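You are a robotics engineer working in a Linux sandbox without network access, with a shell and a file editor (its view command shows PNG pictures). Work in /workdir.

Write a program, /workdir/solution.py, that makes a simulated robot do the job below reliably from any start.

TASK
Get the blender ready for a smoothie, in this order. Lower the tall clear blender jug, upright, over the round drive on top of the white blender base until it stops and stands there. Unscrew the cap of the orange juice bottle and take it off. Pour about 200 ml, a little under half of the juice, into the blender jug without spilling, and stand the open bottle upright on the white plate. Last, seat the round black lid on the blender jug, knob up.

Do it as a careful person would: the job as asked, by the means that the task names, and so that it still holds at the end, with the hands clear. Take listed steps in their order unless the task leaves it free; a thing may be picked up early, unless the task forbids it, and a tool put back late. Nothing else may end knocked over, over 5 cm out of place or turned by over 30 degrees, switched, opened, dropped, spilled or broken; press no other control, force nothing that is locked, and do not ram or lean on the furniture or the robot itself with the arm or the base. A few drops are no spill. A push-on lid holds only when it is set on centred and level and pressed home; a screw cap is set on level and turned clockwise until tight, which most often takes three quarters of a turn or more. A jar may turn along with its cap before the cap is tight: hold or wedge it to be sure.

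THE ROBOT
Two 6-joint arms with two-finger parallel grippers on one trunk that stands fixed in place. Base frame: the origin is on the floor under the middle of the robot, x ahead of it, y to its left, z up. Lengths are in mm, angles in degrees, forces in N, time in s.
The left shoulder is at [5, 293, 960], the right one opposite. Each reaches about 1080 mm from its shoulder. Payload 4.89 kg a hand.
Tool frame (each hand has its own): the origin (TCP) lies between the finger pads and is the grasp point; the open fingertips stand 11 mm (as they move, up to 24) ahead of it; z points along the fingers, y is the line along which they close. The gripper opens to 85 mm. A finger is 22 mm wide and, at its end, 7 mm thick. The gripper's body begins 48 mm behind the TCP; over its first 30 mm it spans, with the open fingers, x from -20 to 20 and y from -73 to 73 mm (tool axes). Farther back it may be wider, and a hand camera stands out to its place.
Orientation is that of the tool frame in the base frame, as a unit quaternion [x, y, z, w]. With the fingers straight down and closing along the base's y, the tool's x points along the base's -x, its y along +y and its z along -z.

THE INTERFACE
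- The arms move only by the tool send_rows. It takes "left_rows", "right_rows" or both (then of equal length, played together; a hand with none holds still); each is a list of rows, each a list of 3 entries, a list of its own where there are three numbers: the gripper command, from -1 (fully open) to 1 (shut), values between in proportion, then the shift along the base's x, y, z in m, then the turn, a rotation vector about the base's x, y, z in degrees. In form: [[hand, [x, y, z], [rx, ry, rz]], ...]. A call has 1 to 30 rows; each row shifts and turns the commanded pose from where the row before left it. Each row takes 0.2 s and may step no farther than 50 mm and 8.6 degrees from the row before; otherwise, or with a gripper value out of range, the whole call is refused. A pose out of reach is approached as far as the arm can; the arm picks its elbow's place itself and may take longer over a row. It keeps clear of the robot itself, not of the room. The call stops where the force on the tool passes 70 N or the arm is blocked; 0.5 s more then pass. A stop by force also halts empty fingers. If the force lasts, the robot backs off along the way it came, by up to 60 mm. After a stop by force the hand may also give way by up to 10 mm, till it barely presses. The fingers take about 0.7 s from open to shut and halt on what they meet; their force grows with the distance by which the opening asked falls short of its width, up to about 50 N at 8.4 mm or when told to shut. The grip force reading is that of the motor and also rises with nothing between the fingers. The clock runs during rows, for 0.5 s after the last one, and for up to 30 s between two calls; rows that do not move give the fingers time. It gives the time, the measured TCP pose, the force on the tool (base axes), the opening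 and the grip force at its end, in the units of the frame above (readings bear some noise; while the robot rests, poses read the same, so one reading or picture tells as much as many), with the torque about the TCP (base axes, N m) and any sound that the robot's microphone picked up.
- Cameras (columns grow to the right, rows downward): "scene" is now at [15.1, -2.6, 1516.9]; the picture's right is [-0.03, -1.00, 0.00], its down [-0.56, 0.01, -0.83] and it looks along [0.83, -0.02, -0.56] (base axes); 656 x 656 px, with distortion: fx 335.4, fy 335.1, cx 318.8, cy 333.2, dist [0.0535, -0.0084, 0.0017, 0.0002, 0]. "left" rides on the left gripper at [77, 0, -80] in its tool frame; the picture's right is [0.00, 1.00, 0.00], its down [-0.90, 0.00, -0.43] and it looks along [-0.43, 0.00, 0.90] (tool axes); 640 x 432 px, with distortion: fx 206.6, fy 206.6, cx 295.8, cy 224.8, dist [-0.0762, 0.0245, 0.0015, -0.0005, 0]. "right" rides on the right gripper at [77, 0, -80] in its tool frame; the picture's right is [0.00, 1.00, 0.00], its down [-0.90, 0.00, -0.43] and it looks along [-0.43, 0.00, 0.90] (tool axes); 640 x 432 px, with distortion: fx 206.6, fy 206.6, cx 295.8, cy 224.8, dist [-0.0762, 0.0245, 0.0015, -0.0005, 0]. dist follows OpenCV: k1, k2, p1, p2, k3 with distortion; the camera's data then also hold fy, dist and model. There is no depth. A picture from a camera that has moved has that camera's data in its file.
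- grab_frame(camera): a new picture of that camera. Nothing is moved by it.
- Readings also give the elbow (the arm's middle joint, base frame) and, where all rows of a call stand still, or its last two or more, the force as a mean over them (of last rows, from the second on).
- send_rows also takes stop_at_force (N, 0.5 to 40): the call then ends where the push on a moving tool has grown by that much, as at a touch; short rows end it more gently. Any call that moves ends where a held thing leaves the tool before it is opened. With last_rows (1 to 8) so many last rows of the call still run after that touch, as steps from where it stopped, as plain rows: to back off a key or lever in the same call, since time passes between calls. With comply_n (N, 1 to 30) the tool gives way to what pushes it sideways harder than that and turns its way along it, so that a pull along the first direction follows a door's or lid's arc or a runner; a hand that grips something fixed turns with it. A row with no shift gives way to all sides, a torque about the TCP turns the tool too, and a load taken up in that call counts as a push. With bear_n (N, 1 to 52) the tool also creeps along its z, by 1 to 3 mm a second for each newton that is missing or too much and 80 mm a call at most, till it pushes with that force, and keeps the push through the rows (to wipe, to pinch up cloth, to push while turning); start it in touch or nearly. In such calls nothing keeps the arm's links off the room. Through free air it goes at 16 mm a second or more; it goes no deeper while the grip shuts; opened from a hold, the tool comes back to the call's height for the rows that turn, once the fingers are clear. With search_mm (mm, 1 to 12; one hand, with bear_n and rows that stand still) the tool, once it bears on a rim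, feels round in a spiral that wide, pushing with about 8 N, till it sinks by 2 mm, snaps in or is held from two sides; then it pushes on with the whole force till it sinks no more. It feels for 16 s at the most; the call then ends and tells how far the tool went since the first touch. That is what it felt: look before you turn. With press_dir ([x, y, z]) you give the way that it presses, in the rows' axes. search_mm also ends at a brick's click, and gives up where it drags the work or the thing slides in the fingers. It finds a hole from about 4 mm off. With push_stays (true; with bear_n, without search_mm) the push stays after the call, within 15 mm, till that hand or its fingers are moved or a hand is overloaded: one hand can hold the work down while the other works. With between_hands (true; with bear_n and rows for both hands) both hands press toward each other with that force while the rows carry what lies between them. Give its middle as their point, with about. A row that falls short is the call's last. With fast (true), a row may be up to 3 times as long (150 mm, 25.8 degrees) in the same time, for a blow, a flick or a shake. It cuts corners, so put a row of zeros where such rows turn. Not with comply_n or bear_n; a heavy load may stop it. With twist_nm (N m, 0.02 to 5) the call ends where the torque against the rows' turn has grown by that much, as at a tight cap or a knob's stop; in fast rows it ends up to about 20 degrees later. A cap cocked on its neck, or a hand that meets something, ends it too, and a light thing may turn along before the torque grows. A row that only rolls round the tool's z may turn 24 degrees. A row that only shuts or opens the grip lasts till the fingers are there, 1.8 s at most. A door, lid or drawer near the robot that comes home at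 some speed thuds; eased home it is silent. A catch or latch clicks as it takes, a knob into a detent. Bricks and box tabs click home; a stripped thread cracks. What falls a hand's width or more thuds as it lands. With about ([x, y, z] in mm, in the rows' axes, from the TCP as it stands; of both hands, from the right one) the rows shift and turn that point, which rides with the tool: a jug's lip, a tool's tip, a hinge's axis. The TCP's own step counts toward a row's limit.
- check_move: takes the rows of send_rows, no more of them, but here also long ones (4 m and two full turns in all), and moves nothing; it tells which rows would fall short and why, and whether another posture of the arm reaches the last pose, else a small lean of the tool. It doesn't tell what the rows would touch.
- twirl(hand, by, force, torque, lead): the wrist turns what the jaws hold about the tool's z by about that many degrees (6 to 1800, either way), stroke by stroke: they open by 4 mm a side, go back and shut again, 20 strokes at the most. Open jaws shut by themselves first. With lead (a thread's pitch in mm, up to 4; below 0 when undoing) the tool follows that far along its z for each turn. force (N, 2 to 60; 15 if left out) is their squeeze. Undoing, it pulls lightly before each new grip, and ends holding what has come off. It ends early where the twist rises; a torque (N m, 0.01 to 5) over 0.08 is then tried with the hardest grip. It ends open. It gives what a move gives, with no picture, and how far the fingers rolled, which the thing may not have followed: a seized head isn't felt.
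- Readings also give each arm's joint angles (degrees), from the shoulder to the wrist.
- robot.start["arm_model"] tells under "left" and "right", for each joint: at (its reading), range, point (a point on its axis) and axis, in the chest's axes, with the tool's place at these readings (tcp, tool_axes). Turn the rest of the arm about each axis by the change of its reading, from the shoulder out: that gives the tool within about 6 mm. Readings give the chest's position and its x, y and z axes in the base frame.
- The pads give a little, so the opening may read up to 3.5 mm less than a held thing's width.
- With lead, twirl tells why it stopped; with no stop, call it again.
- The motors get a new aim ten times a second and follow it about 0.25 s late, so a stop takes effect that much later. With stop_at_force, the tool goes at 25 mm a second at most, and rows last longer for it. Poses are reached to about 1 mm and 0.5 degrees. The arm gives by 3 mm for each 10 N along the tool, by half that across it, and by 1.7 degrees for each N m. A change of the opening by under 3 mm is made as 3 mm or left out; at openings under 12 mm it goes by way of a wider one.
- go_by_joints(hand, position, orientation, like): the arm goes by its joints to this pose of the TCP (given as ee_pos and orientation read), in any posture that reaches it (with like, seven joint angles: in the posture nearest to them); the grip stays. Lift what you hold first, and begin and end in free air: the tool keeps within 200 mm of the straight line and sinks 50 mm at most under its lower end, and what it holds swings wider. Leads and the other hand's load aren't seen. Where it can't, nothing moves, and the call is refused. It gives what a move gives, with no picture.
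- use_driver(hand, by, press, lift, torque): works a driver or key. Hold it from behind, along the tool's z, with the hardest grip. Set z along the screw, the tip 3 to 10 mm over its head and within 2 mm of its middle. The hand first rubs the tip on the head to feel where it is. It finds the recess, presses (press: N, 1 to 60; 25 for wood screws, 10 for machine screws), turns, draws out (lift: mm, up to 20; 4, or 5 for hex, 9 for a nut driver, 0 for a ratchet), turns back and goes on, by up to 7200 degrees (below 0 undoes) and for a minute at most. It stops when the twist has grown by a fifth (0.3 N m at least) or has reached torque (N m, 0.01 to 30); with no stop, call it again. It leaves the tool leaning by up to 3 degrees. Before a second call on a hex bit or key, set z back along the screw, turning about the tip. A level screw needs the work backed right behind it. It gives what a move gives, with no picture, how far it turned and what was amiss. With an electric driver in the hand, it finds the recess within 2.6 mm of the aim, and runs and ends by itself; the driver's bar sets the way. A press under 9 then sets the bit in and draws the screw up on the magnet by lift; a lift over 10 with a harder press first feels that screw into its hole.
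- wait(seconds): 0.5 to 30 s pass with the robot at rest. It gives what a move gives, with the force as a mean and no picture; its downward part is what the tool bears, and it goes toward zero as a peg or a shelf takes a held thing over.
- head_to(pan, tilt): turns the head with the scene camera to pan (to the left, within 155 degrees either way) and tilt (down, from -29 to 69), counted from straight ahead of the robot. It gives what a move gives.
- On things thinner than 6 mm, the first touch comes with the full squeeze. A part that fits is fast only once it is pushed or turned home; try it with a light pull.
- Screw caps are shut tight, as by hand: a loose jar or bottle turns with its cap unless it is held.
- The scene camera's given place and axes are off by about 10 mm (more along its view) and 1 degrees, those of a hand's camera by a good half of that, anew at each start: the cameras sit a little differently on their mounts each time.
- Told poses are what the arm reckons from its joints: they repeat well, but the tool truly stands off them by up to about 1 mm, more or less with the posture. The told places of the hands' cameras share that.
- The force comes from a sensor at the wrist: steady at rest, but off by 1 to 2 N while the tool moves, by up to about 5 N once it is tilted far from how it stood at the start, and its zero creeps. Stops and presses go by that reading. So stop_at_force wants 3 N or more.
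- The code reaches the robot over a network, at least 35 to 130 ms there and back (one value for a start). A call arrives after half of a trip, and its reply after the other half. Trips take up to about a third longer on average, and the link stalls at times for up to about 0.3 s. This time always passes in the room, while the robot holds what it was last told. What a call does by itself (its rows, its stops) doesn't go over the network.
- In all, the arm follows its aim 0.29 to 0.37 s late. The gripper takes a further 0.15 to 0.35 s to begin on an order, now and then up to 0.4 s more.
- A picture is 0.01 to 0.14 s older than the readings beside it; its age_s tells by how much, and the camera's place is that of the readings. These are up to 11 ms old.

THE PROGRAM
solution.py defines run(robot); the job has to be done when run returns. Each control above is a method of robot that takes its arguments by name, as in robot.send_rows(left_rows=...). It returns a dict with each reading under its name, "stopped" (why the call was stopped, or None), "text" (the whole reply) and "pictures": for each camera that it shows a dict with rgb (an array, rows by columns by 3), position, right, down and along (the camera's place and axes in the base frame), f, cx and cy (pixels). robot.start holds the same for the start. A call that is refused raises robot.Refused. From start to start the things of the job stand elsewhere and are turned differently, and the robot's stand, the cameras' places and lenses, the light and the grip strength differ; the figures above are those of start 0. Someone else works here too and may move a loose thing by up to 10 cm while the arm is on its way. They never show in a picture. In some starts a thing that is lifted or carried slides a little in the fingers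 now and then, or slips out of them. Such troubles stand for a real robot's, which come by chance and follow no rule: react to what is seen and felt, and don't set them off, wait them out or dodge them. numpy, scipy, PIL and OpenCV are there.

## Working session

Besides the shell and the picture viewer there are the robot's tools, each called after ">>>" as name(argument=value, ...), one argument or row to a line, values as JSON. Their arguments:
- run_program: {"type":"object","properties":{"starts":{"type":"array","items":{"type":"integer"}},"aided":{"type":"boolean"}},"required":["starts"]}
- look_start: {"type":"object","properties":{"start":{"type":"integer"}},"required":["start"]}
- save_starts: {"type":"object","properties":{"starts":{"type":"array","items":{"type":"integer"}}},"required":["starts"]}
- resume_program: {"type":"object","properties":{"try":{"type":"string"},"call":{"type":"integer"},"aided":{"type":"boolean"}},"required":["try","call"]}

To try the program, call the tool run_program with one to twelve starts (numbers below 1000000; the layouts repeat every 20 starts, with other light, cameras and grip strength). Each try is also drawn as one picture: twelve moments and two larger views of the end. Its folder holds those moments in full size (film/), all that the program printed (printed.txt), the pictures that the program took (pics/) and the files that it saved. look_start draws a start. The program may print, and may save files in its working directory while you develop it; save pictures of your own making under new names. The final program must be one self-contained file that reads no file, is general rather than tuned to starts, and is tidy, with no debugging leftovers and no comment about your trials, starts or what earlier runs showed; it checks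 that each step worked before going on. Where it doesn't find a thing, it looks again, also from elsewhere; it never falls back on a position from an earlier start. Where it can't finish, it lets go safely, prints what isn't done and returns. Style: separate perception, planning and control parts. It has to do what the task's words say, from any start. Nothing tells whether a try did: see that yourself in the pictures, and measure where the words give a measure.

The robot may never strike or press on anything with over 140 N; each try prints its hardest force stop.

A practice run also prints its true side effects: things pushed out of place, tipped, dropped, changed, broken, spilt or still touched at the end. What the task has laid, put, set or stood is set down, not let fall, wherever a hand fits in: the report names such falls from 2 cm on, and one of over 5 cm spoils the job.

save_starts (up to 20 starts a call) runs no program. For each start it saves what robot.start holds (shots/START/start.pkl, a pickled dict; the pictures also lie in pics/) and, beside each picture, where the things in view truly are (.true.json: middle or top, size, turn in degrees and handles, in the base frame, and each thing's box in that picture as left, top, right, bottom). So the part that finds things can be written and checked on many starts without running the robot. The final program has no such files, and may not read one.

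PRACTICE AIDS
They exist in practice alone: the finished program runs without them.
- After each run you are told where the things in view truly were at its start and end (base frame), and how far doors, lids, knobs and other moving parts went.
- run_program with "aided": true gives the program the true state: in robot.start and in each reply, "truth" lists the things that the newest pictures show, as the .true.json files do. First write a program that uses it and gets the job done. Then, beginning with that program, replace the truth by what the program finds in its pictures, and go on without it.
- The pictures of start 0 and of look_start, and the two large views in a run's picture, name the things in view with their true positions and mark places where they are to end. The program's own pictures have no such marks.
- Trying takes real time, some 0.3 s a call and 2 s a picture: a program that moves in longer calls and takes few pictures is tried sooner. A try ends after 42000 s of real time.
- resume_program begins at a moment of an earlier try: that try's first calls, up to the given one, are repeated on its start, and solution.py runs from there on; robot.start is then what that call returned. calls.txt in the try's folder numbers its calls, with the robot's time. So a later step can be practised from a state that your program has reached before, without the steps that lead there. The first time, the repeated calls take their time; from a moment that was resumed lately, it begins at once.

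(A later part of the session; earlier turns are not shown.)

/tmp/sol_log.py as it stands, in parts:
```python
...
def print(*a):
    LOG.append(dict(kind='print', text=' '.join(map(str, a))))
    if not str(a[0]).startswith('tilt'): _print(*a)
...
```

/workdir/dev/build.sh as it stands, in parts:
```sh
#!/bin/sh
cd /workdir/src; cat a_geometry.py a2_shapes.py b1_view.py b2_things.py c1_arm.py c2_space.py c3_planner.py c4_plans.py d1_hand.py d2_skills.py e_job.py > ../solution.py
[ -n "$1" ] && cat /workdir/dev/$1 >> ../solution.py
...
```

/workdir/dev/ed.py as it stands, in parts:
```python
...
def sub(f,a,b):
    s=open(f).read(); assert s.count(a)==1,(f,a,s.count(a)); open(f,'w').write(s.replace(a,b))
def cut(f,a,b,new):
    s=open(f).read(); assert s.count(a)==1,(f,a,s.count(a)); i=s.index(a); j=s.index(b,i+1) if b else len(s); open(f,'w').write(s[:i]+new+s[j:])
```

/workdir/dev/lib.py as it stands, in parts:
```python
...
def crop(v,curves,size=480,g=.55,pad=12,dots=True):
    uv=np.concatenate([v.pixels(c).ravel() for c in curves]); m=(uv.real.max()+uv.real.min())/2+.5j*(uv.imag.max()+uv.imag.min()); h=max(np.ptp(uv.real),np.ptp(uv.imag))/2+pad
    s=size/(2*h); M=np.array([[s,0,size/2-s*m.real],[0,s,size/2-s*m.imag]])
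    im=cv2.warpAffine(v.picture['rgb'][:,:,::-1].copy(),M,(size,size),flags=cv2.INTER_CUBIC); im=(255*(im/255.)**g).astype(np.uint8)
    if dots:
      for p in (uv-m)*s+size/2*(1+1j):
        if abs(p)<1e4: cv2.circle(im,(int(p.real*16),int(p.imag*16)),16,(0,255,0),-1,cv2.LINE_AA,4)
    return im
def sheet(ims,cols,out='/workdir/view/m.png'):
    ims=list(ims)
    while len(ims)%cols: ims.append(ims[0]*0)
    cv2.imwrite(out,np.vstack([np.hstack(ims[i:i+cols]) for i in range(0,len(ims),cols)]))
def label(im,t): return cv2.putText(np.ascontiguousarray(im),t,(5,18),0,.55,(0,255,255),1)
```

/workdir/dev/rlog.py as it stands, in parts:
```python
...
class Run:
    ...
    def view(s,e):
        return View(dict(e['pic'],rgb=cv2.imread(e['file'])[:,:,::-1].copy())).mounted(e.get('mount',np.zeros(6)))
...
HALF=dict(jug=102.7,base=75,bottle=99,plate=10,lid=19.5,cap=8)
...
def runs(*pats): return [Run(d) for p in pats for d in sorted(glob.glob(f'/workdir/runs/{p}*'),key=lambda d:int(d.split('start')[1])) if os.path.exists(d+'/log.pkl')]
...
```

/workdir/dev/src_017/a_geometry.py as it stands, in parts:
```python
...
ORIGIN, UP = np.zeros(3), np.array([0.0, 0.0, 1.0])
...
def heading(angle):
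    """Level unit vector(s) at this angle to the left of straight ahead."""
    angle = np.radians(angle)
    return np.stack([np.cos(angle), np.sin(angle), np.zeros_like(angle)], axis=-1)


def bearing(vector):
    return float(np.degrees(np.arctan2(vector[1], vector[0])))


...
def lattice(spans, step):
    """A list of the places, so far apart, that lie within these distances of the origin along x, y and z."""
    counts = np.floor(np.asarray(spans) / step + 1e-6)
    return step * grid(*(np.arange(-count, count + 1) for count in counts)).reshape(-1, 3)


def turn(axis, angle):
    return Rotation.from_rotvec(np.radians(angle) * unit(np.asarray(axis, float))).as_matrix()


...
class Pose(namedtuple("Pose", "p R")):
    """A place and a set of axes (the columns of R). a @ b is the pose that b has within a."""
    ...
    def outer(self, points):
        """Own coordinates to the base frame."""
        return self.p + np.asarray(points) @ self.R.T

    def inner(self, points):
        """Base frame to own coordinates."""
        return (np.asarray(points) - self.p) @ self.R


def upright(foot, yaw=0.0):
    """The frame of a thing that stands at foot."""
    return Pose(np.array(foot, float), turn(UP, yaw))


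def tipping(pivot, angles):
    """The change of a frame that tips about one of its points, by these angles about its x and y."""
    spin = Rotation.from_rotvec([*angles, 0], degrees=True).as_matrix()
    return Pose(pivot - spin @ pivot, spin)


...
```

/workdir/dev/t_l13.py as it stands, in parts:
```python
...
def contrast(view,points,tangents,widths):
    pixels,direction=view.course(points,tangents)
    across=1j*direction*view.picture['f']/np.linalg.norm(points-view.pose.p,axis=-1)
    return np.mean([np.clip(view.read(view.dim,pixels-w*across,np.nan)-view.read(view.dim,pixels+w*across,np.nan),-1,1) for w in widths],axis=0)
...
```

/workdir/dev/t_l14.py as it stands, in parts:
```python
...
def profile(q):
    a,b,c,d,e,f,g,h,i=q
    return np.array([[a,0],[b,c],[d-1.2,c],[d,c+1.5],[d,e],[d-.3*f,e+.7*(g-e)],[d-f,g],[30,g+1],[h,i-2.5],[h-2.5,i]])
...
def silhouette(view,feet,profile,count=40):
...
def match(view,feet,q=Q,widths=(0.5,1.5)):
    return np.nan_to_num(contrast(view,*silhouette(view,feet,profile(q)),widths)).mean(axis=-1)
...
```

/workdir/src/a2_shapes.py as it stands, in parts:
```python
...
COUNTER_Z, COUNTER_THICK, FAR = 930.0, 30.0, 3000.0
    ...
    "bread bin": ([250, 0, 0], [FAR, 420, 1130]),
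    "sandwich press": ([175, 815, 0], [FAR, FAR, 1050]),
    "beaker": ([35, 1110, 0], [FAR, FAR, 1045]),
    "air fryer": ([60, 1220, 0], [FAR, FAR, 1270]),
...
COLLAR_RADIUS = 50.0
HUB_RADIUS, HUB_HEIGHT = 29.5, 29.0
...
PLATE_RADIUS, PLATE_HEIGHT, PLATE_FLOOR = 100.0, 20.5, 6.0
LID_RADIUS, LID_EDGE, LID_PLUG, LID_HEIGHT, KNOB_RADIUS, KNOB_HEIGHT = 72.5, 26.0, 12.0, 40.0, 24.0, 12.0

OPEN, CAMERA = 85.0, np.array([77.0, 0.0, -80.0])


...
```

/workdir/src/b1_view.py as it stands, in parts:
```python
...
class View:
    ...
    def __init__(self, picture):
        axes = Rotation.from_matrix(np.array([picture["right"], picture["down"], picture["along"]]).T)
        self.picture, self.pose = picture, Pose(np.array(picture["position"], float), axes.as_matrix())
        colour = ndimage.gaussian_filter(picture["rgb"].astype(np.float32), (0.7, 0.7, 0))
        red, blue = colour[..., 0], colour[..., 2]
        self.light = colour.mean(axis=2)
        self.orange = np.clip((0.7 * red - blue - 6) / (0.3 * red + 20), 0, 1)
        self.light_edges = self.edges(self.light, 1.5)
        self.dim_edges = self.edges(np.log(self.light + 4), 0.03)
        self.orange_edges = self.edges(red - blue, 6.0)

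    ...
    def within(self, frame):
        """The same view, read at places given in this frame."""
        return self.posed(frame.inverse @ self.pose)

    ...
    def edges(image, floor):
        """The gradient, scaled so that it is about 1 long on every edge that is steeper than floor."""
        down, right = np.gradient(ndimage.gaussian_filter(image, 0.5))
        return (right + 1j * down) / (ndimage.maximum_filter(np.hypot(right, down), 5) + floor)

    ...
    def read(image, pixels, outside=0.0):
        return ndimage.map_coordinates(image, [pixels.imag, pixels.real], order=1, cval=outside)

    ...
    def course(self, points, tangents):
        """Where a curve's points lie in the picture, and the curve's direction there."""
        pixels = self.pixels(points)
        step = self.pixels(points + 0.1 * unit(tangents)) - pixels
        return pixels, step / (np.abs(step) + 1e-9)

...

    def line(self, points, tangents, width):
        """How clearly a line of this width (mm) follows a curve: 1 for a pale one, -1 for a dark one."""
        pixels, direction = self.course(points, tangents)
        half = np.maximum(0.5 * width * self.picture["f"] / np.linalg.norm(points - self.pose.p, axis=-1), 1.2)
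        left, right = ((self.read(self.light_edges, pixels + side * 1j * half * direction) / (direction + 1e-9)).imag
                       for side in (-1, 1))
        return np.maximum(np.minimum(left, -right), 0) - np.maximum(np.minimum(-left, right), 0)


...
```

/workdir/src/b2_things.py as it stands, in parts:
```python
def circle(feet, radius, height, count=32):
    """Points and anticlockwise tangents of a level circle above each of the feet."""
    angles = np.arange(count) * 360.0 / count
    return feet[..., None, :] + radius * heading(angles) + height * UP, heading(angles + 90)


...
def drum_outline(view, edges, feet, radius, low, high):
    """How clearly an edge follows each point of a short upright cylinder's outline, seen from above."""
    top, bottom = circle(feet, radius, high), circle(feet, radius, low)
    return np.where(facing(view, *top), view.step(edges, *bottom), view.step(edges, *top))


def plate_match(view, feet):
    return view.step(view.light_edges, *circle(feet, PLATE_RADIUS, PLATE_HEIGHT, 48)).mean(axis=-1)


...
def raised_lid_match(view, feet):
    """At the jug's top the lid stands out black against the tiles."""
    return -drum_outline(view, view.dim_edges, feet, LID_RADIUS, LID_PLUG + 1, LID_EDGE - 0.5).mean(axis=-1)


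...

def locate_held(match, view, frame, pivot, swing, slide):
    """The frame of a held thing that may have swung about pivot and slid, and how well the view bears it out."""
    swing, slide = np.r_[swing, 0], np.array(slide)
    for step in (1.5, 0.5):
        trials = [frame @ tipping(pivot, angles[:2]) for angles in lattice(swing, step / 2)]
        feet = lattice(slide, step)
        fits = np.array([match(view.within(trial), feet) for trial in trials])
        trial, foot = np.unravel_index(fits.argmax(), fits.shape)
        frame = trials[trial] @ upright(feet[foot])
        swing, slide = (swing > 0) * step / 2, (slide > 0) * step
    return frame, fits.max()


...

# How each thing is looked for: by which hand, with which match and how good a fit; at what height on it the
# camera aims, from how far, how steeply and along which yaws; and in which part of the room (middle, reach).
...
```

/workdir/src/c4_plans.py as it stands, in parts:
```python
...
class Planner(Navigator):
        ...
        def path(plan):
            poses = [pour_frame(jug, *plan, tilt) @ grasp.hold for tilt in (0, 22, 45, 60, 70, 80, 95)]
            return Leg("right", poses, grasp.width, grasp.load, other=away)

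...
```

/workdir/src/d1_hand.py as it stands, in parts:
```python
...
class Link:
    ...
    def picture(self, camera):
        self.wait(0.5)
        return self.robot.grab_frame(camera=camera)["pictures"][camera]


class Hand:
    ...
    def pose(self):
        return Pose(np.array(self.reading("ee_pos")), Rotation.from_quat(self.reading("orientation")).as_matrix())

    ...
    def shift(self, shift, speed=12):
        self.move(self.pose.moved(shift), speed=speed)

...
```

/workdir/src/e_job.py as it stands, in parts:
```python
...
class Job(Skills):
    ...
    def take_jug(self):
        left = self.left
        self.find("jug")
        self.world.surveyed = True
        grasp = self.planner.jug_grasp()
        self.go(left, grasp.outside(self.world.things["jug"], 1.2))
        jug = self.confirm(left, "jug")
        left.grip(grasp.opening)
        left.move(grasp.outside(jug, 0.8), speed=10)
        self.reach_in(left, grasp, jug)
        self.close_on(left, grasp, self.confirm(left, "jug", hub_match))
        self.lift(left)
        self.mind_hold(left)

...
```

View /workdir/view/m.png

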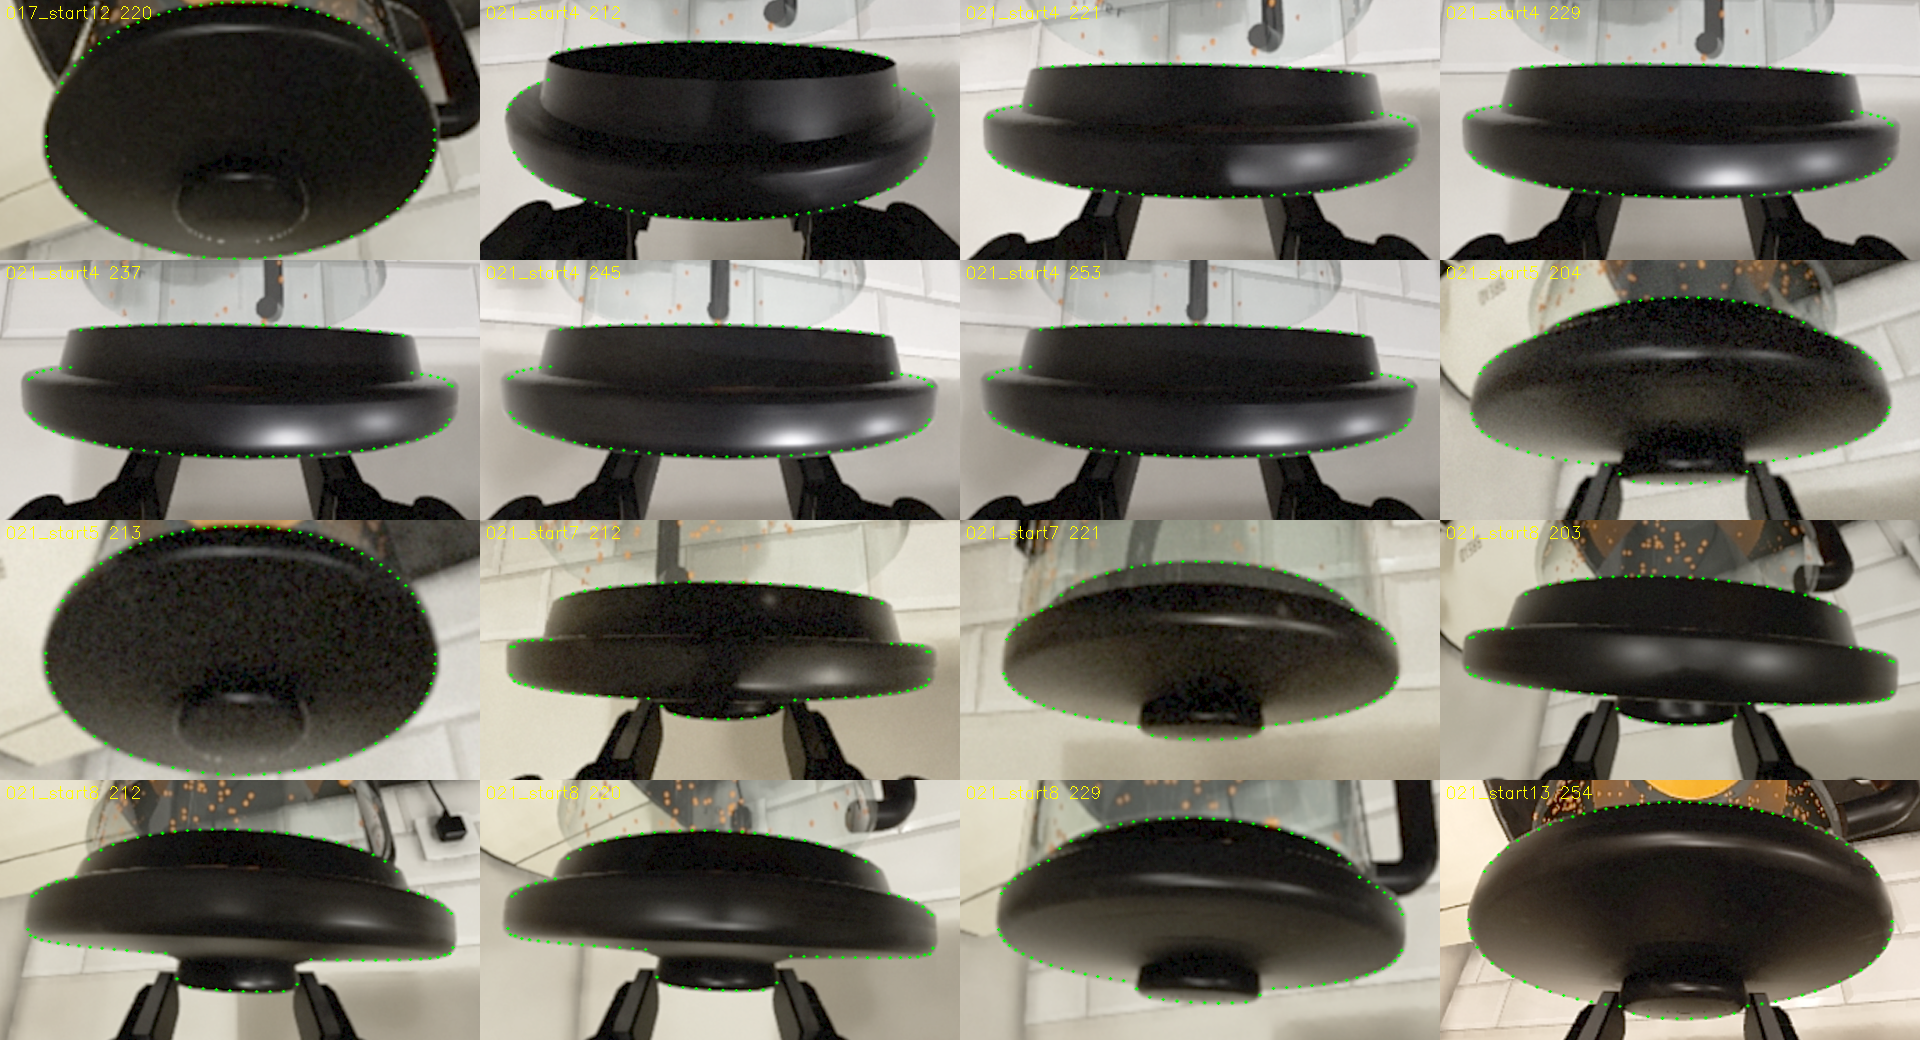

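```bash
cd /workdir/dev; cp -r ../src src_021; cat > p1.py <<'E'
from ed import *
sub('a2_shapes.py','''    "sandwich press": ([175, 815, 0], [FAR, FAR, 1050]),
''','''    "bread bin's handle": ([212, 140, 970], [FAR, 290, 1000]),
    "sandwich press": ([175, 815, 0], [FAR, FAR, 1050]),
    "sandwich press's handle": ([139, 838, 1003], [FAR, 1072, 1027]),
''')
sub('a2_shapes.py','''72.5, 26.0, 12.0, 40.0, 24.0, 12.0
''','''72.5, 26.0, 12.0, 40.0, 24.0, 12.0
LID_PROFILE = np.array([[60, 0], [64, 13], [71.8, 13], [73, 14.5], [73, 21.8], [72.2, 23.5], [70.4, 24.3], [30, 25.3],
                        [26, 35.5], [23.6, 38]])
''')
sub('b1_view.py','''        self.orange = np.clip''','''        self.dim = np.log(self.light + 4)
        self.orange = np.clip''')
sub('b1_view.py','self.edges(np.log(self.light + 4), 0.03)','self.edges(self.dim, 0.03)')
sub('b1_view.py','''    def line(self, points, tangents, width):''','''    def contrast(self, points, tangents, width):
        """By how much the picture is paler this far (mm) to the left of a curve than to its right, up to 1."""
        pixels, direction = self.course(points, tangents)
        across = 1j * direction * width * self.picture["f"] / np.linalg.norm(points - self.pose.p, axis=-1)
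        left, right = (self.read(self.dim, pixels + side * across, np.nan) for side in (-1, 1))
        return np.nan_to_num(np.clip(left - right, -1, 1))

    def line(self, points, tangents, width):''')
sub('b2_things.py','''def plate_match(view, feet):''','''def silhouette(view, feet, profile):
    """Points and tangents of the outline of a round thing with this profile (radius, height), on their right."""
    radii, heights = profile.T
    offsets = radii.max() * np.sin(np.radians(np.linspace(-84, 84, 40)))
    toward = (feet - view.pose.p)[..., None, :]
    along = np.sqrt(np.maximum(toward[..., 0] ** 2 + toward[..., 1] ** 2 - offsets ** 2, 1))
    level = heading(np.degrees(np.arctan2(toward[..., 1], toward[..., 0]) + np.arctan2(offsets, along)))
    with np.errstate(invalid="ignore"):
        chords = np.sqrt(radii ** 2 - offsets[:, None] ** 2)
    slopes = (np.tile(heights, 2) + toward[..., 2:]) / np.maximum(along[..., None] + np.hstack([chords, -chords]), 1)
    low, high = (view.pose.p + along[..., None] * (level + extreme(slopes, axis=-1)[..., None] * UP)
                 for extreme in (np.nanmin, np.nanmax))
    points = np.concatenate([low, high[..., ::-1, :]], axis=-2)
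    return points, np.roll(points, -1, axis=-2) - np.roll(points, 1, axis=-2)


def plate_match(view, feet):''')
sub('b2_things.py','''    return -drum_outline(view, view.dim_edges, feet, LID_RADIUS, LID_PLUG + 1, LID_EDGE - 0.5).mean(axis=-1)
''','''    outline = silhouette(view, feet, LID_PROFILE)
    return np.mean([view.contrast(*outline, width).mean(axis=-1) for width in (0.5, 1.5, 3.5)], axis=0)
''')
cut('b2_things.py','def locate_held(','# How each thing is looked for','''def locate_tipped(match, view, frame, pivot, swing, slide, step):
    """The frame of a thing that may have swung about pivot and slid, and how well the view bears it out."""
    tips, feet = lattice([*swing, 0], step)[:, :2], lattice(slide, step)
    fits = np.array([match(view.within(frame @ tipping(pivot, tip)), feet) for tip in tips])
    free = np.diag(np.r_[swing, slide] > 0)[np.r_[swing, slide] > 0]

    def changed(change):
        return frame @ tipping(pivot, change[:2]) @ upright(change[2:])

    def refined(start):
        best = optimize.minimize(lambda nudge: -match(view.within(changed(start + nudge @ free)), ORIGIN),
                                 np.zeros(len(free)), method="Nelder-Mead",
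                                 options={"initial_simplex": step / 2 * np.eye(len(free) + 1, len(free), -1),
                                          "xatol": 0.05, "fatol": 1e-3})
        return changed(start + best.x @ free), -best.fun

    likeliest = np.argsort(-fits.max(axis=1))[:4]
    return max((refined(np.r_[tips[n], feet[fits[n].argmax()]]) for n in likeliest), key=lambda found: found[1])


# How each thing is seen in the hand: its match, how far it may swing about its x and y and slide along its
# x, y and z, the step of the search, and the least shift of its foot that can be told from no shift.
HELD = {
    "jug": (hub_match, (9, 9), (0, 0, 0), 0.75, 0),
    "bottle": (bottle_foot_match, (0, 12), (0, 0, 30), 1.0, 10),
    "lid": (raised_lid_match, (3, 33), (12, 3, 9), 3.0, 0),
}

''')
E
python3 p1.py; cat > t_held2.py <<'E'
from rlog import *
old={}
for f in sorted(glob.glob('/workdir/dev/src_021/[ab]*.py'),key=lambda f:os.path.basename(f).replace('a_','a1')): exec(open(f).read(),old)
for r in runs('016','017','020','021'):
    for e in r.G:
        if 'mind_hold' not in e['where']: continue
        for k,(c,p) in e['held'].items():
            t=e['now'].get(k)
            if not t or k not in HELD or k not in sys.argv[1:]: continue
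            v=r.view(e); c,p=Pose(*c),Pose(*p); pivot=c.inner(p.p)
            err=lambda f: turn(UP,-bearing(p.R[:,2]))@(f.outer([25*(k=='jug'),0,HALF[k]])-t['raw']['centre'])
            m,sw,sl,st,least=HELD[k]; t0=time.time(); f,fit=locate_tipped(m,v,c,pivot,sw,sl,st); dt=time.time()-t0
            s=''
            if k!='lid':
                f0,fit0=old['locate_held'](m,v,c,pivot,sw,sl); s=f'old {err(f0)} {f0.lean:.1f} {fit0:.2f}'
            print(r.name,e['n'],k,'tilt',t['tilt'],'was',err(c),'new',err(f),f'{f.lean:.1f} {fit:.2f} {dt:.1f}s',s)
E
python3 t_held2.py lid bottle; python3 t_held2.py jug | cut -c1-150 | awk 'NR%3==0'
```

```text
017_start3 121 bottle tilt 0 was [-2.43 -0.    0.3 ] new [-2.72 -0.01  1.16] 1.6 0.59 0.1s old [-2.73 -0.01  1.38] 1.7 0.52
017_start3 170 bottle tilt 0 was [-2.33  0.39  0.31] new [-2.64  0.39  1.45] 2.0 0.58 0.1s old [-2.62  0.39  1.39] 1.9 0.58
017_start12 102 bottle tilt 0 was [-1.15  0.33 -0.11] new [-1.39  0.33  0.69] 1.3 0.67 0.1s old [-1.52  0.33  1.01] 2.1 0.59
017_start12 130 bottle tilt 1 was [-2.04  0.39  0.11] new [-2.33  0.39  0.99] 2.0 0.67 0.1s old [-2.55  0.39  1.27] 3.2 0.55
017_start12 179 bottle tilt 0 was [-1.82 -0.4  -0.4 ] new [-2.06 -0.4   0.41] 1.5 0.68 0.1s old [-2.19 -0.4   0.72] 2.3 0.60
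017_start12 211 lid tilt 9 was [ 0.52  0.18 -0.51] new [-0.84 -0.49  0.7 ] 9.6 0.79 1.0s 
017_start21 121 bottle tilt 0 was [-1.43  0.15  0.11] new [-1.46  0.15  0.97] 0.3 0.64 0.1s old [-1.47  0.15  1.12] 0.4 0.60
017_start21 174 bottle tilt 1 was [-0.97  0.42 -0.51] new [-1.02  0.43  0.28] 0.2 0.60 0.1s old [-1.09  0.43  0.53] 0.6 0.53
017_start26 125 bottle tilt 0 was [-2.08 -0.12  0.31] new [-2.31 -0.12  1.22] 1.5 0.56 0.1s old [-2.49 -0.12  1.38] 2.4 0.47
017_start26 174 bottle tilt 1 was [-2.64  0.09  0.51] new [-2.84  0.1   1.21] 1.4 0.54 0.1s old [-3.17  0.1   1.6 ] 3.2 0.40
021_start4 135 bottle tilt 0 was [-1.07 -0.96 -0.19] new [-1.26 -0.96  0.78] 1.3 0.64 0.1s old [-1.34 -0.96  0.91] 1.7 0.62
021_start4 180 bottle tilt 1 was [-1.35  0.03 -0.67] new [-1.59  0.03  0.57] 1.8 0.59 0.1s old [-1.57  0.03  0.41] 1.7 0.56
021_start4 212 lid tilt 21 was [ 3.25 -0.42 -0.07] new [-0.76 -0.86  1.47] 20.1 0.76 1.0s 
021_start4 221 lid tilt 14 was [0.28 0.13 0.6 ] new [-0.01 -0.26  1.61] 13.0 0.82 1.0s 
021_start4 229 lid tilt 13 was [10.35 -3.15  1.12] new [ 0.47 -0.03  1.92] 11.5 0.80 1.2s 
021_start4 237 lid tilt 13 was [17.71 -0.87 -0.52] new [0.56 0.38 1.25] 12.5 0.80 1.1s 
021_start4 245 lid tilt 13 was [17.42 -1.74  0.03] new [0.3  0.15 1.94] 12.0 0.76 1.0s 
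021_start4 253 lid tilt 13 was [17.15 -1.39  0.01] new [0.23 0.45 1.4 ] 12.4 0.77 1.1s 
021_start4 263 lid tilt 13 was [17.8  -1.8  -0.33] new [ 0.86 -0.58  0.06] 13.3 0.76 1.0s 
021_start5 123 bottle tilt 0 was [0.81 0.53 0.3 ] new [0.84 0.53 0.73] 0.2 0.61 0.1s old [0.85 0.53 0.78] 0.3 0.60
021_start5 172 bottle tilt 0 was [ 1.19  0.32 -0.39] new [1.23 0.32 0.1 ] 0.1 0.63 0.1s old [1.23 0.32 0.09] 0.1 0.62
021_start5 204 lid tilt 11 was [2.42 0.19 0.51] new [-1.92  0.2  -0.57] 14.1 0.77 1.1s 
021_start7 104 bottle tilt 0 was [-1.66  0.57 -0.11] new [-1.87  0.57  0.47] 1.2 0.69 0.1s old [-1.87  0.57  0.47] 1.1 0.69
021_start7 131 bottle tilt 0 was [-1.06  1.76  0.2 ] new [-1.23  1.76  0.66] 1.1 0.65 0.1s old [-1.27  1.76  0.78] 1.3 0.63
021_start7 180 bottle tilt 4 was [-0.17  0.7   3.69] new [-0.57  0.69 -0.3 ] 4.2 0.60 0.1s old [-0.52  0.69 -0.55] 4.1 0.54
021_start7 212 lid tilt 11 was [-3.43 -0.03  2.34] new [-0.45  0.17  0.02] 11.3 0.91 1.0s 
021_start8 122 bottle tilt 1 was [-3.65  0.4   0.5 ] new [-3.86  0.38  2.66] 1.3 0.63 0.1s old [-3.14  0.26 30.48] 0.8 0.38
021_start8 171 bottle tilt 1 was [-3.44  0.36 29.6 ] new [-3.82  0.21  2.05] 2.4 0.56 0.1s old [-3.59  0.21  2.17] 3.1 0.46
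021_start8 203 lid tilt 28 was [ 7.35 -0.83 -1.71] new [-0.82  0.86  0.34] 27.7 0.93 1.1s 
021_start8 212 lid tilt 14 was [ 9.64 -0.    5.97] new [-1.75 -0.37  0.88] 14.3 0.87 1.0s 
021_start8 220 lid tilt 7 was [ 9.5   0.39 -1.97] new [-1.59 -0.27  0.3 ] 7.0 0.85 1.1s 
021_start13 172 bottle tilt 0 was [-1.21  0.06  0.11] new [-1.27  0.06  1.1 ] 0.4 0.67 0.1s old [-1.48  0.06  1.22] 1.6 0.54
021_start13 221 bottle tilt 0 was [-0.82 -0.04  0.31] new [-0.89 -0.03  1.21] 0.6 0.57 0.1s old [-1.09 -0.03  1.42] 1.6 0.49
021_start13 254 lid tilt 7 was [ 0.43  0.34 -0.32] new [-1.63  0.36  0.79] 7.0 0.76 1.0s 
021_start14 121 bottle tilt 0 was [ 0.55 -0.6   0.3 ] new [ 0.52 -0.59  1.03] 0.3 0.69 0.1s old [ 0.29 -0.59  1.4 ] 1.5 0.55
021_start14 170 bottle tilt 0 was [-0.07 -0.47  0.1 ] new [-0.12 -0.47  0.89] 0.5 0.65 0.1s old [-0.21 -0.48  1.16] 0.9 0.63
021_start14 202 lid tilt 26 was [ 4.8  -0.25 -1.61] new [-0.44  0.57 -0.1 ] 25.7 0.88 1.1s 
021_start14 210 lid tilt 24 was [13.81  2.01  4.96] new [-0.73  0.52  0.95] 24.1 0.87 1.1s 
021_start14 218 lid tilt 12 was [17.04  1.62 -2.55] new [-0.07 -0.19  0.26] 12.3 0.84 1.1s 
021_start17 122 bottle tilt 0 was [-4.93  0.03  0.28] new [-5.5   0.02  1.65] 3.0 0.62 0.1s old [-5.47  0.02  1.49] 2.9 0.57
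021_start17 171 bottle tilt 0 was [-5.51 -0.71 -0.3 ] new [-6.13 -0.7   1.15] 3.6 0.57 0.1s old [-6.16 -0.7   0.94] 3.8 0.50
021_start17 203 lid tilt 9 was [-0.27  0.38  0.14] new [-0.73  0.02  0.17] 9.2 0.91 1.0s 
021_start18 124 bottle tilt 0 was [-1.66 -0.54  0.5 ] new [-1.75 -0.54  0.91] 0.7 0.65 0.1s old [-1.78 -0.54  1.06] 0.9 0.63
021_start18 173 bottle tilt 0 was [-2.31 -0.53  0.  ] new [-2.48 -0.53  0.63] 1.1 0.64 0.1s old [-2.47 -0.53  0.58] 1.0 0.64
021_start18 206 lid tilt 8 was [ 1.94 -0.53 -0.11] new [-0.78 -0.87  0.69] 7.5 0.83 0.9s 
021_start23 121 bottle tilt 0 was [-1.04  1.91  2.8 ] new [-1.1   1.93 -0.1 ] 0.7 0.56 0.1s old [-1.08  1.93 -0.18] 0.6 0.55
021_start23 170 bottle tilt 0 was [-1.31  1.17  3.  ] new [-1.39  1.15  0.49] 1.0 0.57 0.1s old [-1.35  1.15  0.54] 0.9 0.56
021_start23 202 lid tilt 3 was [ 0.31  0.15 -0.11] new [-0.02 -1.17 -7.19] 11.4 0.65 0.9s 
021_start36 123 bottle tilt 4 was [ 0.42  0.53 21.02] new [1.51 0.6  0.59] 4.9 0.58 0.1s old [1.78 0.6  0.41] 4.8 0.57
021_start36 172 bottle tilt 2 was [4.57 0.21 1.  ] new [ 5.03  0.21 -2.65] 1.6 0.58 0.1s old [ 4.9   0.21 -2.4 ] 1.3 0.56
021_start36 205 lid tilt 2 was [-1.89  0.33  0.16] new [-1.35 -0.09  0.38] 3.1 0.90 1.0s 
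016_start2 67 jug tilt 0 was [-0.88  0.98  0.15] new [-1.03  0.82 -0.01] 0.2 0.48 0.1s old [-0.88  0.98  0.15] 0.1 0.45
016_start3 66 jug tilt 1 was [ 0.56 -0.1   0.45] new [0.43 0.36 0.82] 0.3 0.47 0.1s old [0.54 0.28 0.74] 0.2 0.46
017_start3 63 jug tilt 0 was [ 0.6  -0.16 -0.18] new [ 0.57  0.   -0.06] 0.2 0.51 0.1s old [ 0.6  -0.16 -0.18] 0.1 0.50
017_start7 81 jug tilt 2 was [-4.91 -4.55  1.42] new [-2.22 -1.9  -0.28] 3.3 0.67 0.1s old [-2.41 -1.9  -0.33] 3.2 0.65
017_start12 56 jug tilt 3 was [-1.78  4.67  3.75] new [-0.58  0.2  -0.61] 3.6 0.68 0.1s old [-0.59  0.36 -0.45] 3.5 0.66
017_start16 58 jug tilt 4 was [-0.59  7.43  4.16] new [ 0.39  0.53 -0.02] 4.5 0.46 0.1s old [ 0.31  0.57 -0.02] 4.5 0.43
017_start21 57 jug tilt 7 was [-7.96  7.51  8.64] new [-1.08 -0.52  0.76] 7.4 0.61 0.1s old [-1.13 -0.36  0.89] 7.3 0.60
017_start26 60 jug tilt 3 was [-0.29  2.97  1.16] new [ 0.68 -0.06 -0.35] 3.3 0.73 0.1s old [ 0.79 -0.11 -0.35] 3.4 0.71
021_start4 72 jug tilt 3 was [0.45 3.47 3.23] new [ 0.48 -0.54 -0.13] 2.7 0.68 0.1s old [ 0.62 -0.63 -0.17] 2.8 0.67
021_start5 60 jug tilt 3 was [-3.69  3.17  2.42] new [-1.61 -0.51 -0.86] 3.3 0.60 0.1s old [-1.38 -0.6  -0.97] 3.4 0.59
021_start7 61 jug tilt 3 was [-0.23  4.51  2.65] new [ 0.21 -0.04  0.05] 3.6 0.68 0.1s old [0.32 0.1  0.16] 3.5 0.66
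021_start8 60 jug tilt 3 was [-2.01  4.69  3.98] new [-1.26  0.4  -0.2 ] 3.5 0.68 0.1s old [-1.2   0.37 -0.22] 3.5 0.67
021_start13 72 jug tilt 4 was [-2.59 -4.98  3.6 ] new [-1.06  0.55  0.1 ] 4.1 0.37 0.1s old [-1.17  0.45  0.18] 4.0 0.36
021_start13 112 jug tilt 4 was [-0.14  6.52  4.97] new [-12.21   8.18   8.46] 8.3 0.28 0.1s old [-12.04   8.24   8.49] 8.2 0.27
021_start14 60 jug tilt 3 was [-2.82  4.21  1.25] new [-1.52  1.59 -0.11] 2.9 0.62 0.1s old [-1.39  1.55 -0.09] 3.0 0.61
021_start17 60 jug tilt 3 was [-4.27  2.78  1.04] new [-2.3   0.45 -0.98] 3.3 0.66 0.1s old [-2.24  0.37 -1.05] 3.3 0.66
021_start18 61 jug tilt 3 was [-3.52  2.73  2.34] new [-1.49 -0.27  0.05] 3.3 0.65 0.1s old [-1.58 -0.28  0.01] 3.3 0.65
021_start23 60 jug tilt 3 was [-1.03  4.39  2.9 ] new [-0.35  0.94  0.41] 2.6 0.64 0.1s old [-0.25  0.86  0.33] 2.7 0.63
021_start36 61 jug tilt 4 was [-2.98  8.47  3.54] new [-0.3   1.32 -0.52] 5.0 0.54 0.1s old [-0.37  1.55 -0.39] 4.9 0.50
```

```bash
cd /workdir/dev; python3 rlog.py 021_start13 seat_jug | grep -v ">> tilt" | cut -c1-170; python3 rlog.py 021_start9 survey | cut -c1-170 | head -30;  python3 rlog.py 021_start11 survey | cut -c1-170 | head -30
```

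```text
== 021_start13
45 seat_jug/take_jug/find jug 1 0.52 [-0.3  0.2 -0.3]
48 seat_jug/take_jug/find jug 2 0.52 [ 0.   0.2 -0.3]
63 seat_jug/take_jug/confirm/sight jug 1 0.27 [ 1.1  0.6 -0.3]
68 seat_jug/take_jug/confirm/sight hub 1 0.38 [-0.1  0.4 -0.3]
72   held jug centre err [-5.6 -0.3  3.6] tilt 4 gap 5.5
76   held jug centre err [-0.7 -0.1  0.5] tilt 0 gap 6.1
76 seat_jug/confirm/sight drive 1 0.84 [1.  0.2 0. ]
79   held jug centre err [-0.3 -0.3  0.3] tilt 0 gap 6.1
82   held jug centre err [-1.1 -0.6  0.4] tilt 0 gap 6.1
84 seat_jug/set_down/touch_down l [777.4, 75.2, 1266.0] [-0.4, -0.9, -6.2] 5.5 stopped in row 19 (left hand): the force on the tool changed by as muc 
85 seat_jug/set_down/touch_down l [777.6, 75.0, 1266.0] [-0.7, -1.1, -6.1] 5.5 stopped in row 5 (left hand): the force on the tool changed by as much 
91 seat_jug jug 1 0.30 [ 4.6 -2.7 -0.3]
  >> Trying again: the jug does not stand centred on the drive.
94 seat_jug/take_jug/find jug 1 0.91 [-0.2  1.3 -0.3]
97 seat_jug/take_jug/find jug 2 0.73 [ 0.3  0.8 -0.3]
103 seat_jug/take_jug/confirm/sight jug 1 0.68 [ 0.1  1.2 -0.3]
108 seat_jug/take_jug/confirm/sight hub 1 0.57 [-0.2  1.3 -0.3]
112   held jug centre err [-0.2  6.5  5. ] tilt 4 gap 6.1
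115   held jug centre err [1.7 6.8 6. ] tilt 4 gap 6.1
115 seat_jug/confirm/sight drive 1 0.84 [0.7 0.5 0. ]
118   held jug centre err [2.  6.9 5.6] tilt 4 gap 6.1
121   held jug centre err [1.7 1.7 1. ] tilt 1 gap 6.1
123 seat_jug/set_down/touch_down l [747.4, -53.6, 1269.4] [-1.5, -0.7, -7.1] 6.1 stopped in row 16 (left hand): the force on the tool changed by as muc 
124 seat_jug/set_down/touch_down l [747.3, -53.6, 1269.4] [0.0, -0.8, -6.9] 6.1 stopped in row 5 (left hand): the force on the tool changed by as much 
130 seat_jug jug 1 0.91 [-0.7  0.4 -0.3]
  >> The jug holds about 201 ml of juice.
  >> The blender is ready.
== 021_start9
13 survey/find plate 1 0.89 [1.7 0.6 0. ]
16 survey/find plate 2 0.86 [ 1.7 -0.2  0. ]
19 survey/find bottle 1 0.56 [-1.  0.  0.]
22 survey/find bottle 2 0.28 [-0.8 -0.2  0. ]
25 survey/find bottle 1 0.26 [9.9 0.2 0. ]
28 survey/find bottle 1 0.31 [-0.2  0.9  0. ]
31 survey/find bottle 1 0.22 [ 41.7 -39.    0. ]
34 survey/find bottle 1 0.54 [-0.8 -0.7  0. ]
37 survey/find bottle 2 0.27 [-0.8 -1.   0. ]
40 survey/find bottle 1 0.54 [-0.9  0.1  0. ]
43 survey/find bottle 2 0.27 [-0.9  0.1  0. ]
  >> Trying again: the bottle is not to be found.
56 survey/find plate 1 0.88 [2.  0.3 0. ]
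59 survey/find plate 2 0.85 [ 2.  -0.5  0. ]
62 survey/find bottle 1 0.58 [-0.5  0.2  0. ]
65 survey/find bottle 2 0.29 [-0.7  0.2  0. ]
68 survey/find bottle 1 0.27 [10.2  0.1  0. ]
71 survey/find bottle 1 0.30 [-0.8  0.9  0. ]
74 survey/find bottle 1 0.22 [ 34. -31.   0.]
77 survey/find bottle 1 0.52 [-0.9 -0.6  0. ]
80 survey/find bottle 2 0.26 [-0.9 -0.6  0. ]
83 survey/find bottle 1 0.55 [-1.2 -0.   0. ]
86 survey/find bottle 2 0.28 [-1.2 -0.   0. ]
  >> Trying again: the bottle is not to be found.
99 survey/find plate 1 0.88 [1.4 0.  0. ]
102 survey/find plate 2 0.87 [ 1.4 -0.2  0. ]
105 survey/find bottle 1 0.56 [-0.9 -0.   0. ]
108 survey/find bottle 2 0.28 [-0.9 -0.   0. ]
111 survey/find bottle 1 0.27 [9.8 0.1 0. ]
== 021_start11
13 survey/find plate 1 0.87 [ 2.3 -0.9  0. ]
16 survey/find plate 2 0.85 [ 1.6 -1.1  0. ]
19 survey/find bottle 1 0.47 [ 0.6 -0.   0. ]
22 survey/find bottle 2 0.37 [2. 2. 0.]
25 survey/find bottle 1 0.29 [-1.1 -0.4  0. ]
28 survey/find bottle 1 0.22 [125.5 -76.4   0. ]
31 survey/find bottle 1 0.55 [0.  0.3 0. ]
34 survey/find bottle 2 0.42 [1.1 2.8 0. ]
39 survey/find bottle 1 0.56 [-1.1 -0.9  0. ]
44 survey/find bottle 2 0.32 [2.  2.4 0. ]
47 survey/find bottle 1 0.22 [9.9 5.3 0. ]
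  >> Trying again: the bottle is not to be found.
  >> Trying again: the counter is not to be seen.
  >> Trying again: the counter is not to be seen.
  >> Trying again: the counter is not to be seen.
  >> Trying again: the counter is not to be seen.
  >> Giving up: the counter is not to be seen. Not done: find the things; stand the jug on the blender base; take the cap off the bottle; pour 200 ml of ju
```

```bash
cd /workdir/dev; cat > t_b3.py <<'E'
from rlog import *
ims=[]
for name,ns in (('021_start9',(19,22,25,28)),('021_start11',(19,22,25,34)),('021_start13',(63,72,91,112))):
    r=Run(name)
    for n in ns:
        e=[e for e in r.G if e['n']==n][0]; im=cv2.imread(e['file'])
        ims.append(label(cv2.resize((255*(im/255.)**.75).astype(np.uint8),(480,324),interpolation=cv2.INTER_AREA),f"{name} {n}"))
sheet(ims,4)
E
python3 t_b3.py
```

```text
(no output)
```

View /workdir/view/m.png

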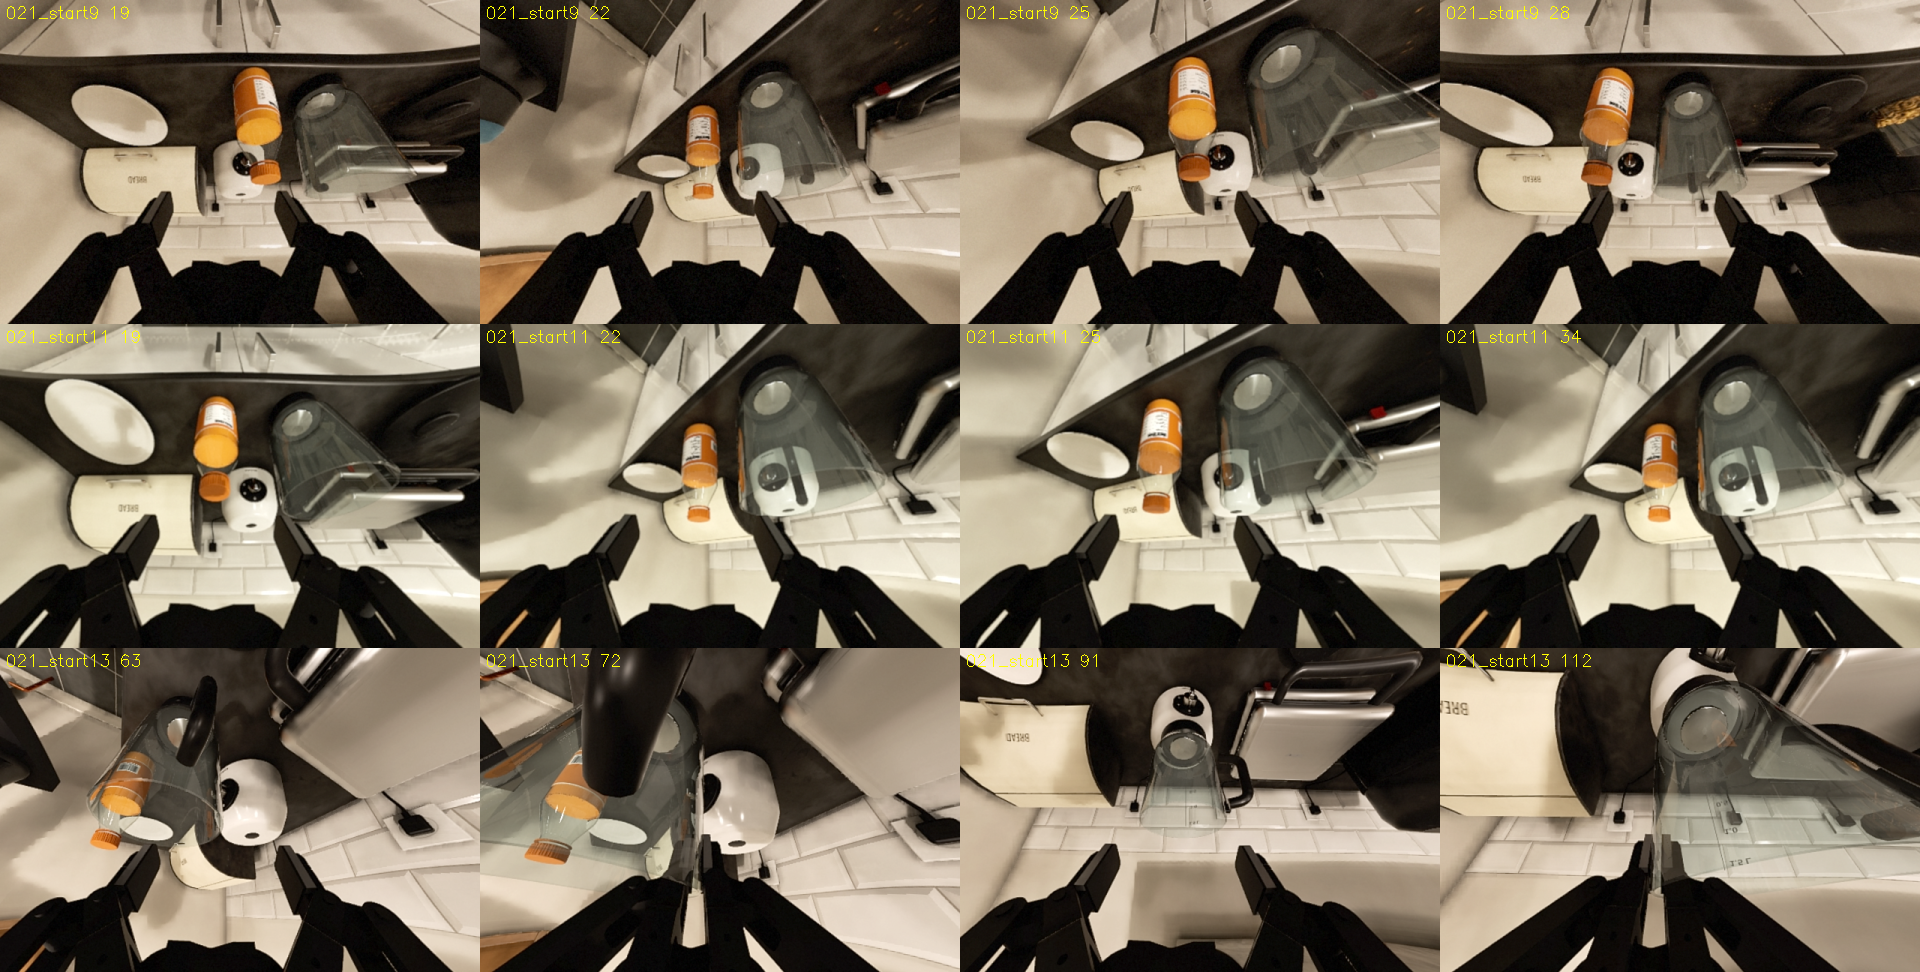

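```bash
cd /workdir/dev; cat > t_b4.py <<'E'
from rlog import *
r=Run('021_start13'); ims=[]
for n in (91,94,112,115,118,130):
    e=[e for e in r.G if e['n']==n][0]; v=r.view(e); f=e['now']['jug']['foot']
    L=f+lattice([3,3,0],.5)
    print(n,np.linalg.norm(v.pose.p-f),e['pose'][0],[round(float(m(v,L).max()),2) for m in (jug_match,hub_match,collar_match,rim_match)],f)
    ims.append(crop(v,[circle(f,HUB_RADIUS,HUB_HEIGHT)[0],circle(f,COLLAR_RADIUS,0)[0]],size=420,g=.8))
sheet(ims,3)
E
python3 t_b4.py
```

```text
91 386.4718882513834 [ 608.5    9.1 1371.9] [0.9, 0.74, 0.77, 0.14] [ 734.31   13.09 1080.3 ]
94 386.7485666288247 [ 608.5    9.2 1372. ] [0.91, 0.76, 0.77, 0.13] [ 734.31   13.09 1080.3 ]
112 252.1047718786775 [ 733.9  -50.8 1302.8] [0.3, 0.34, 0.23, 0.08] [ 734.73    8.22 1108.3 ]
115 251.56620576743376 [ 769.6   23.1 1303.7] [0.19, 0.35, 0.13, 0.13] [ 787.44   80.   1109.3 ]
118 251.62015999751975 [ 748.9  -54.2 1303.9] [0.32, 0.35, 0.35, 0.11] [ 766.44    2.   1109.3 ]
130 406.4688295170724 [ 608.1    9.9 1371.3] [0.91, 0.74, 0.78, 0.08] [ 766.     8.  1080.3]
```

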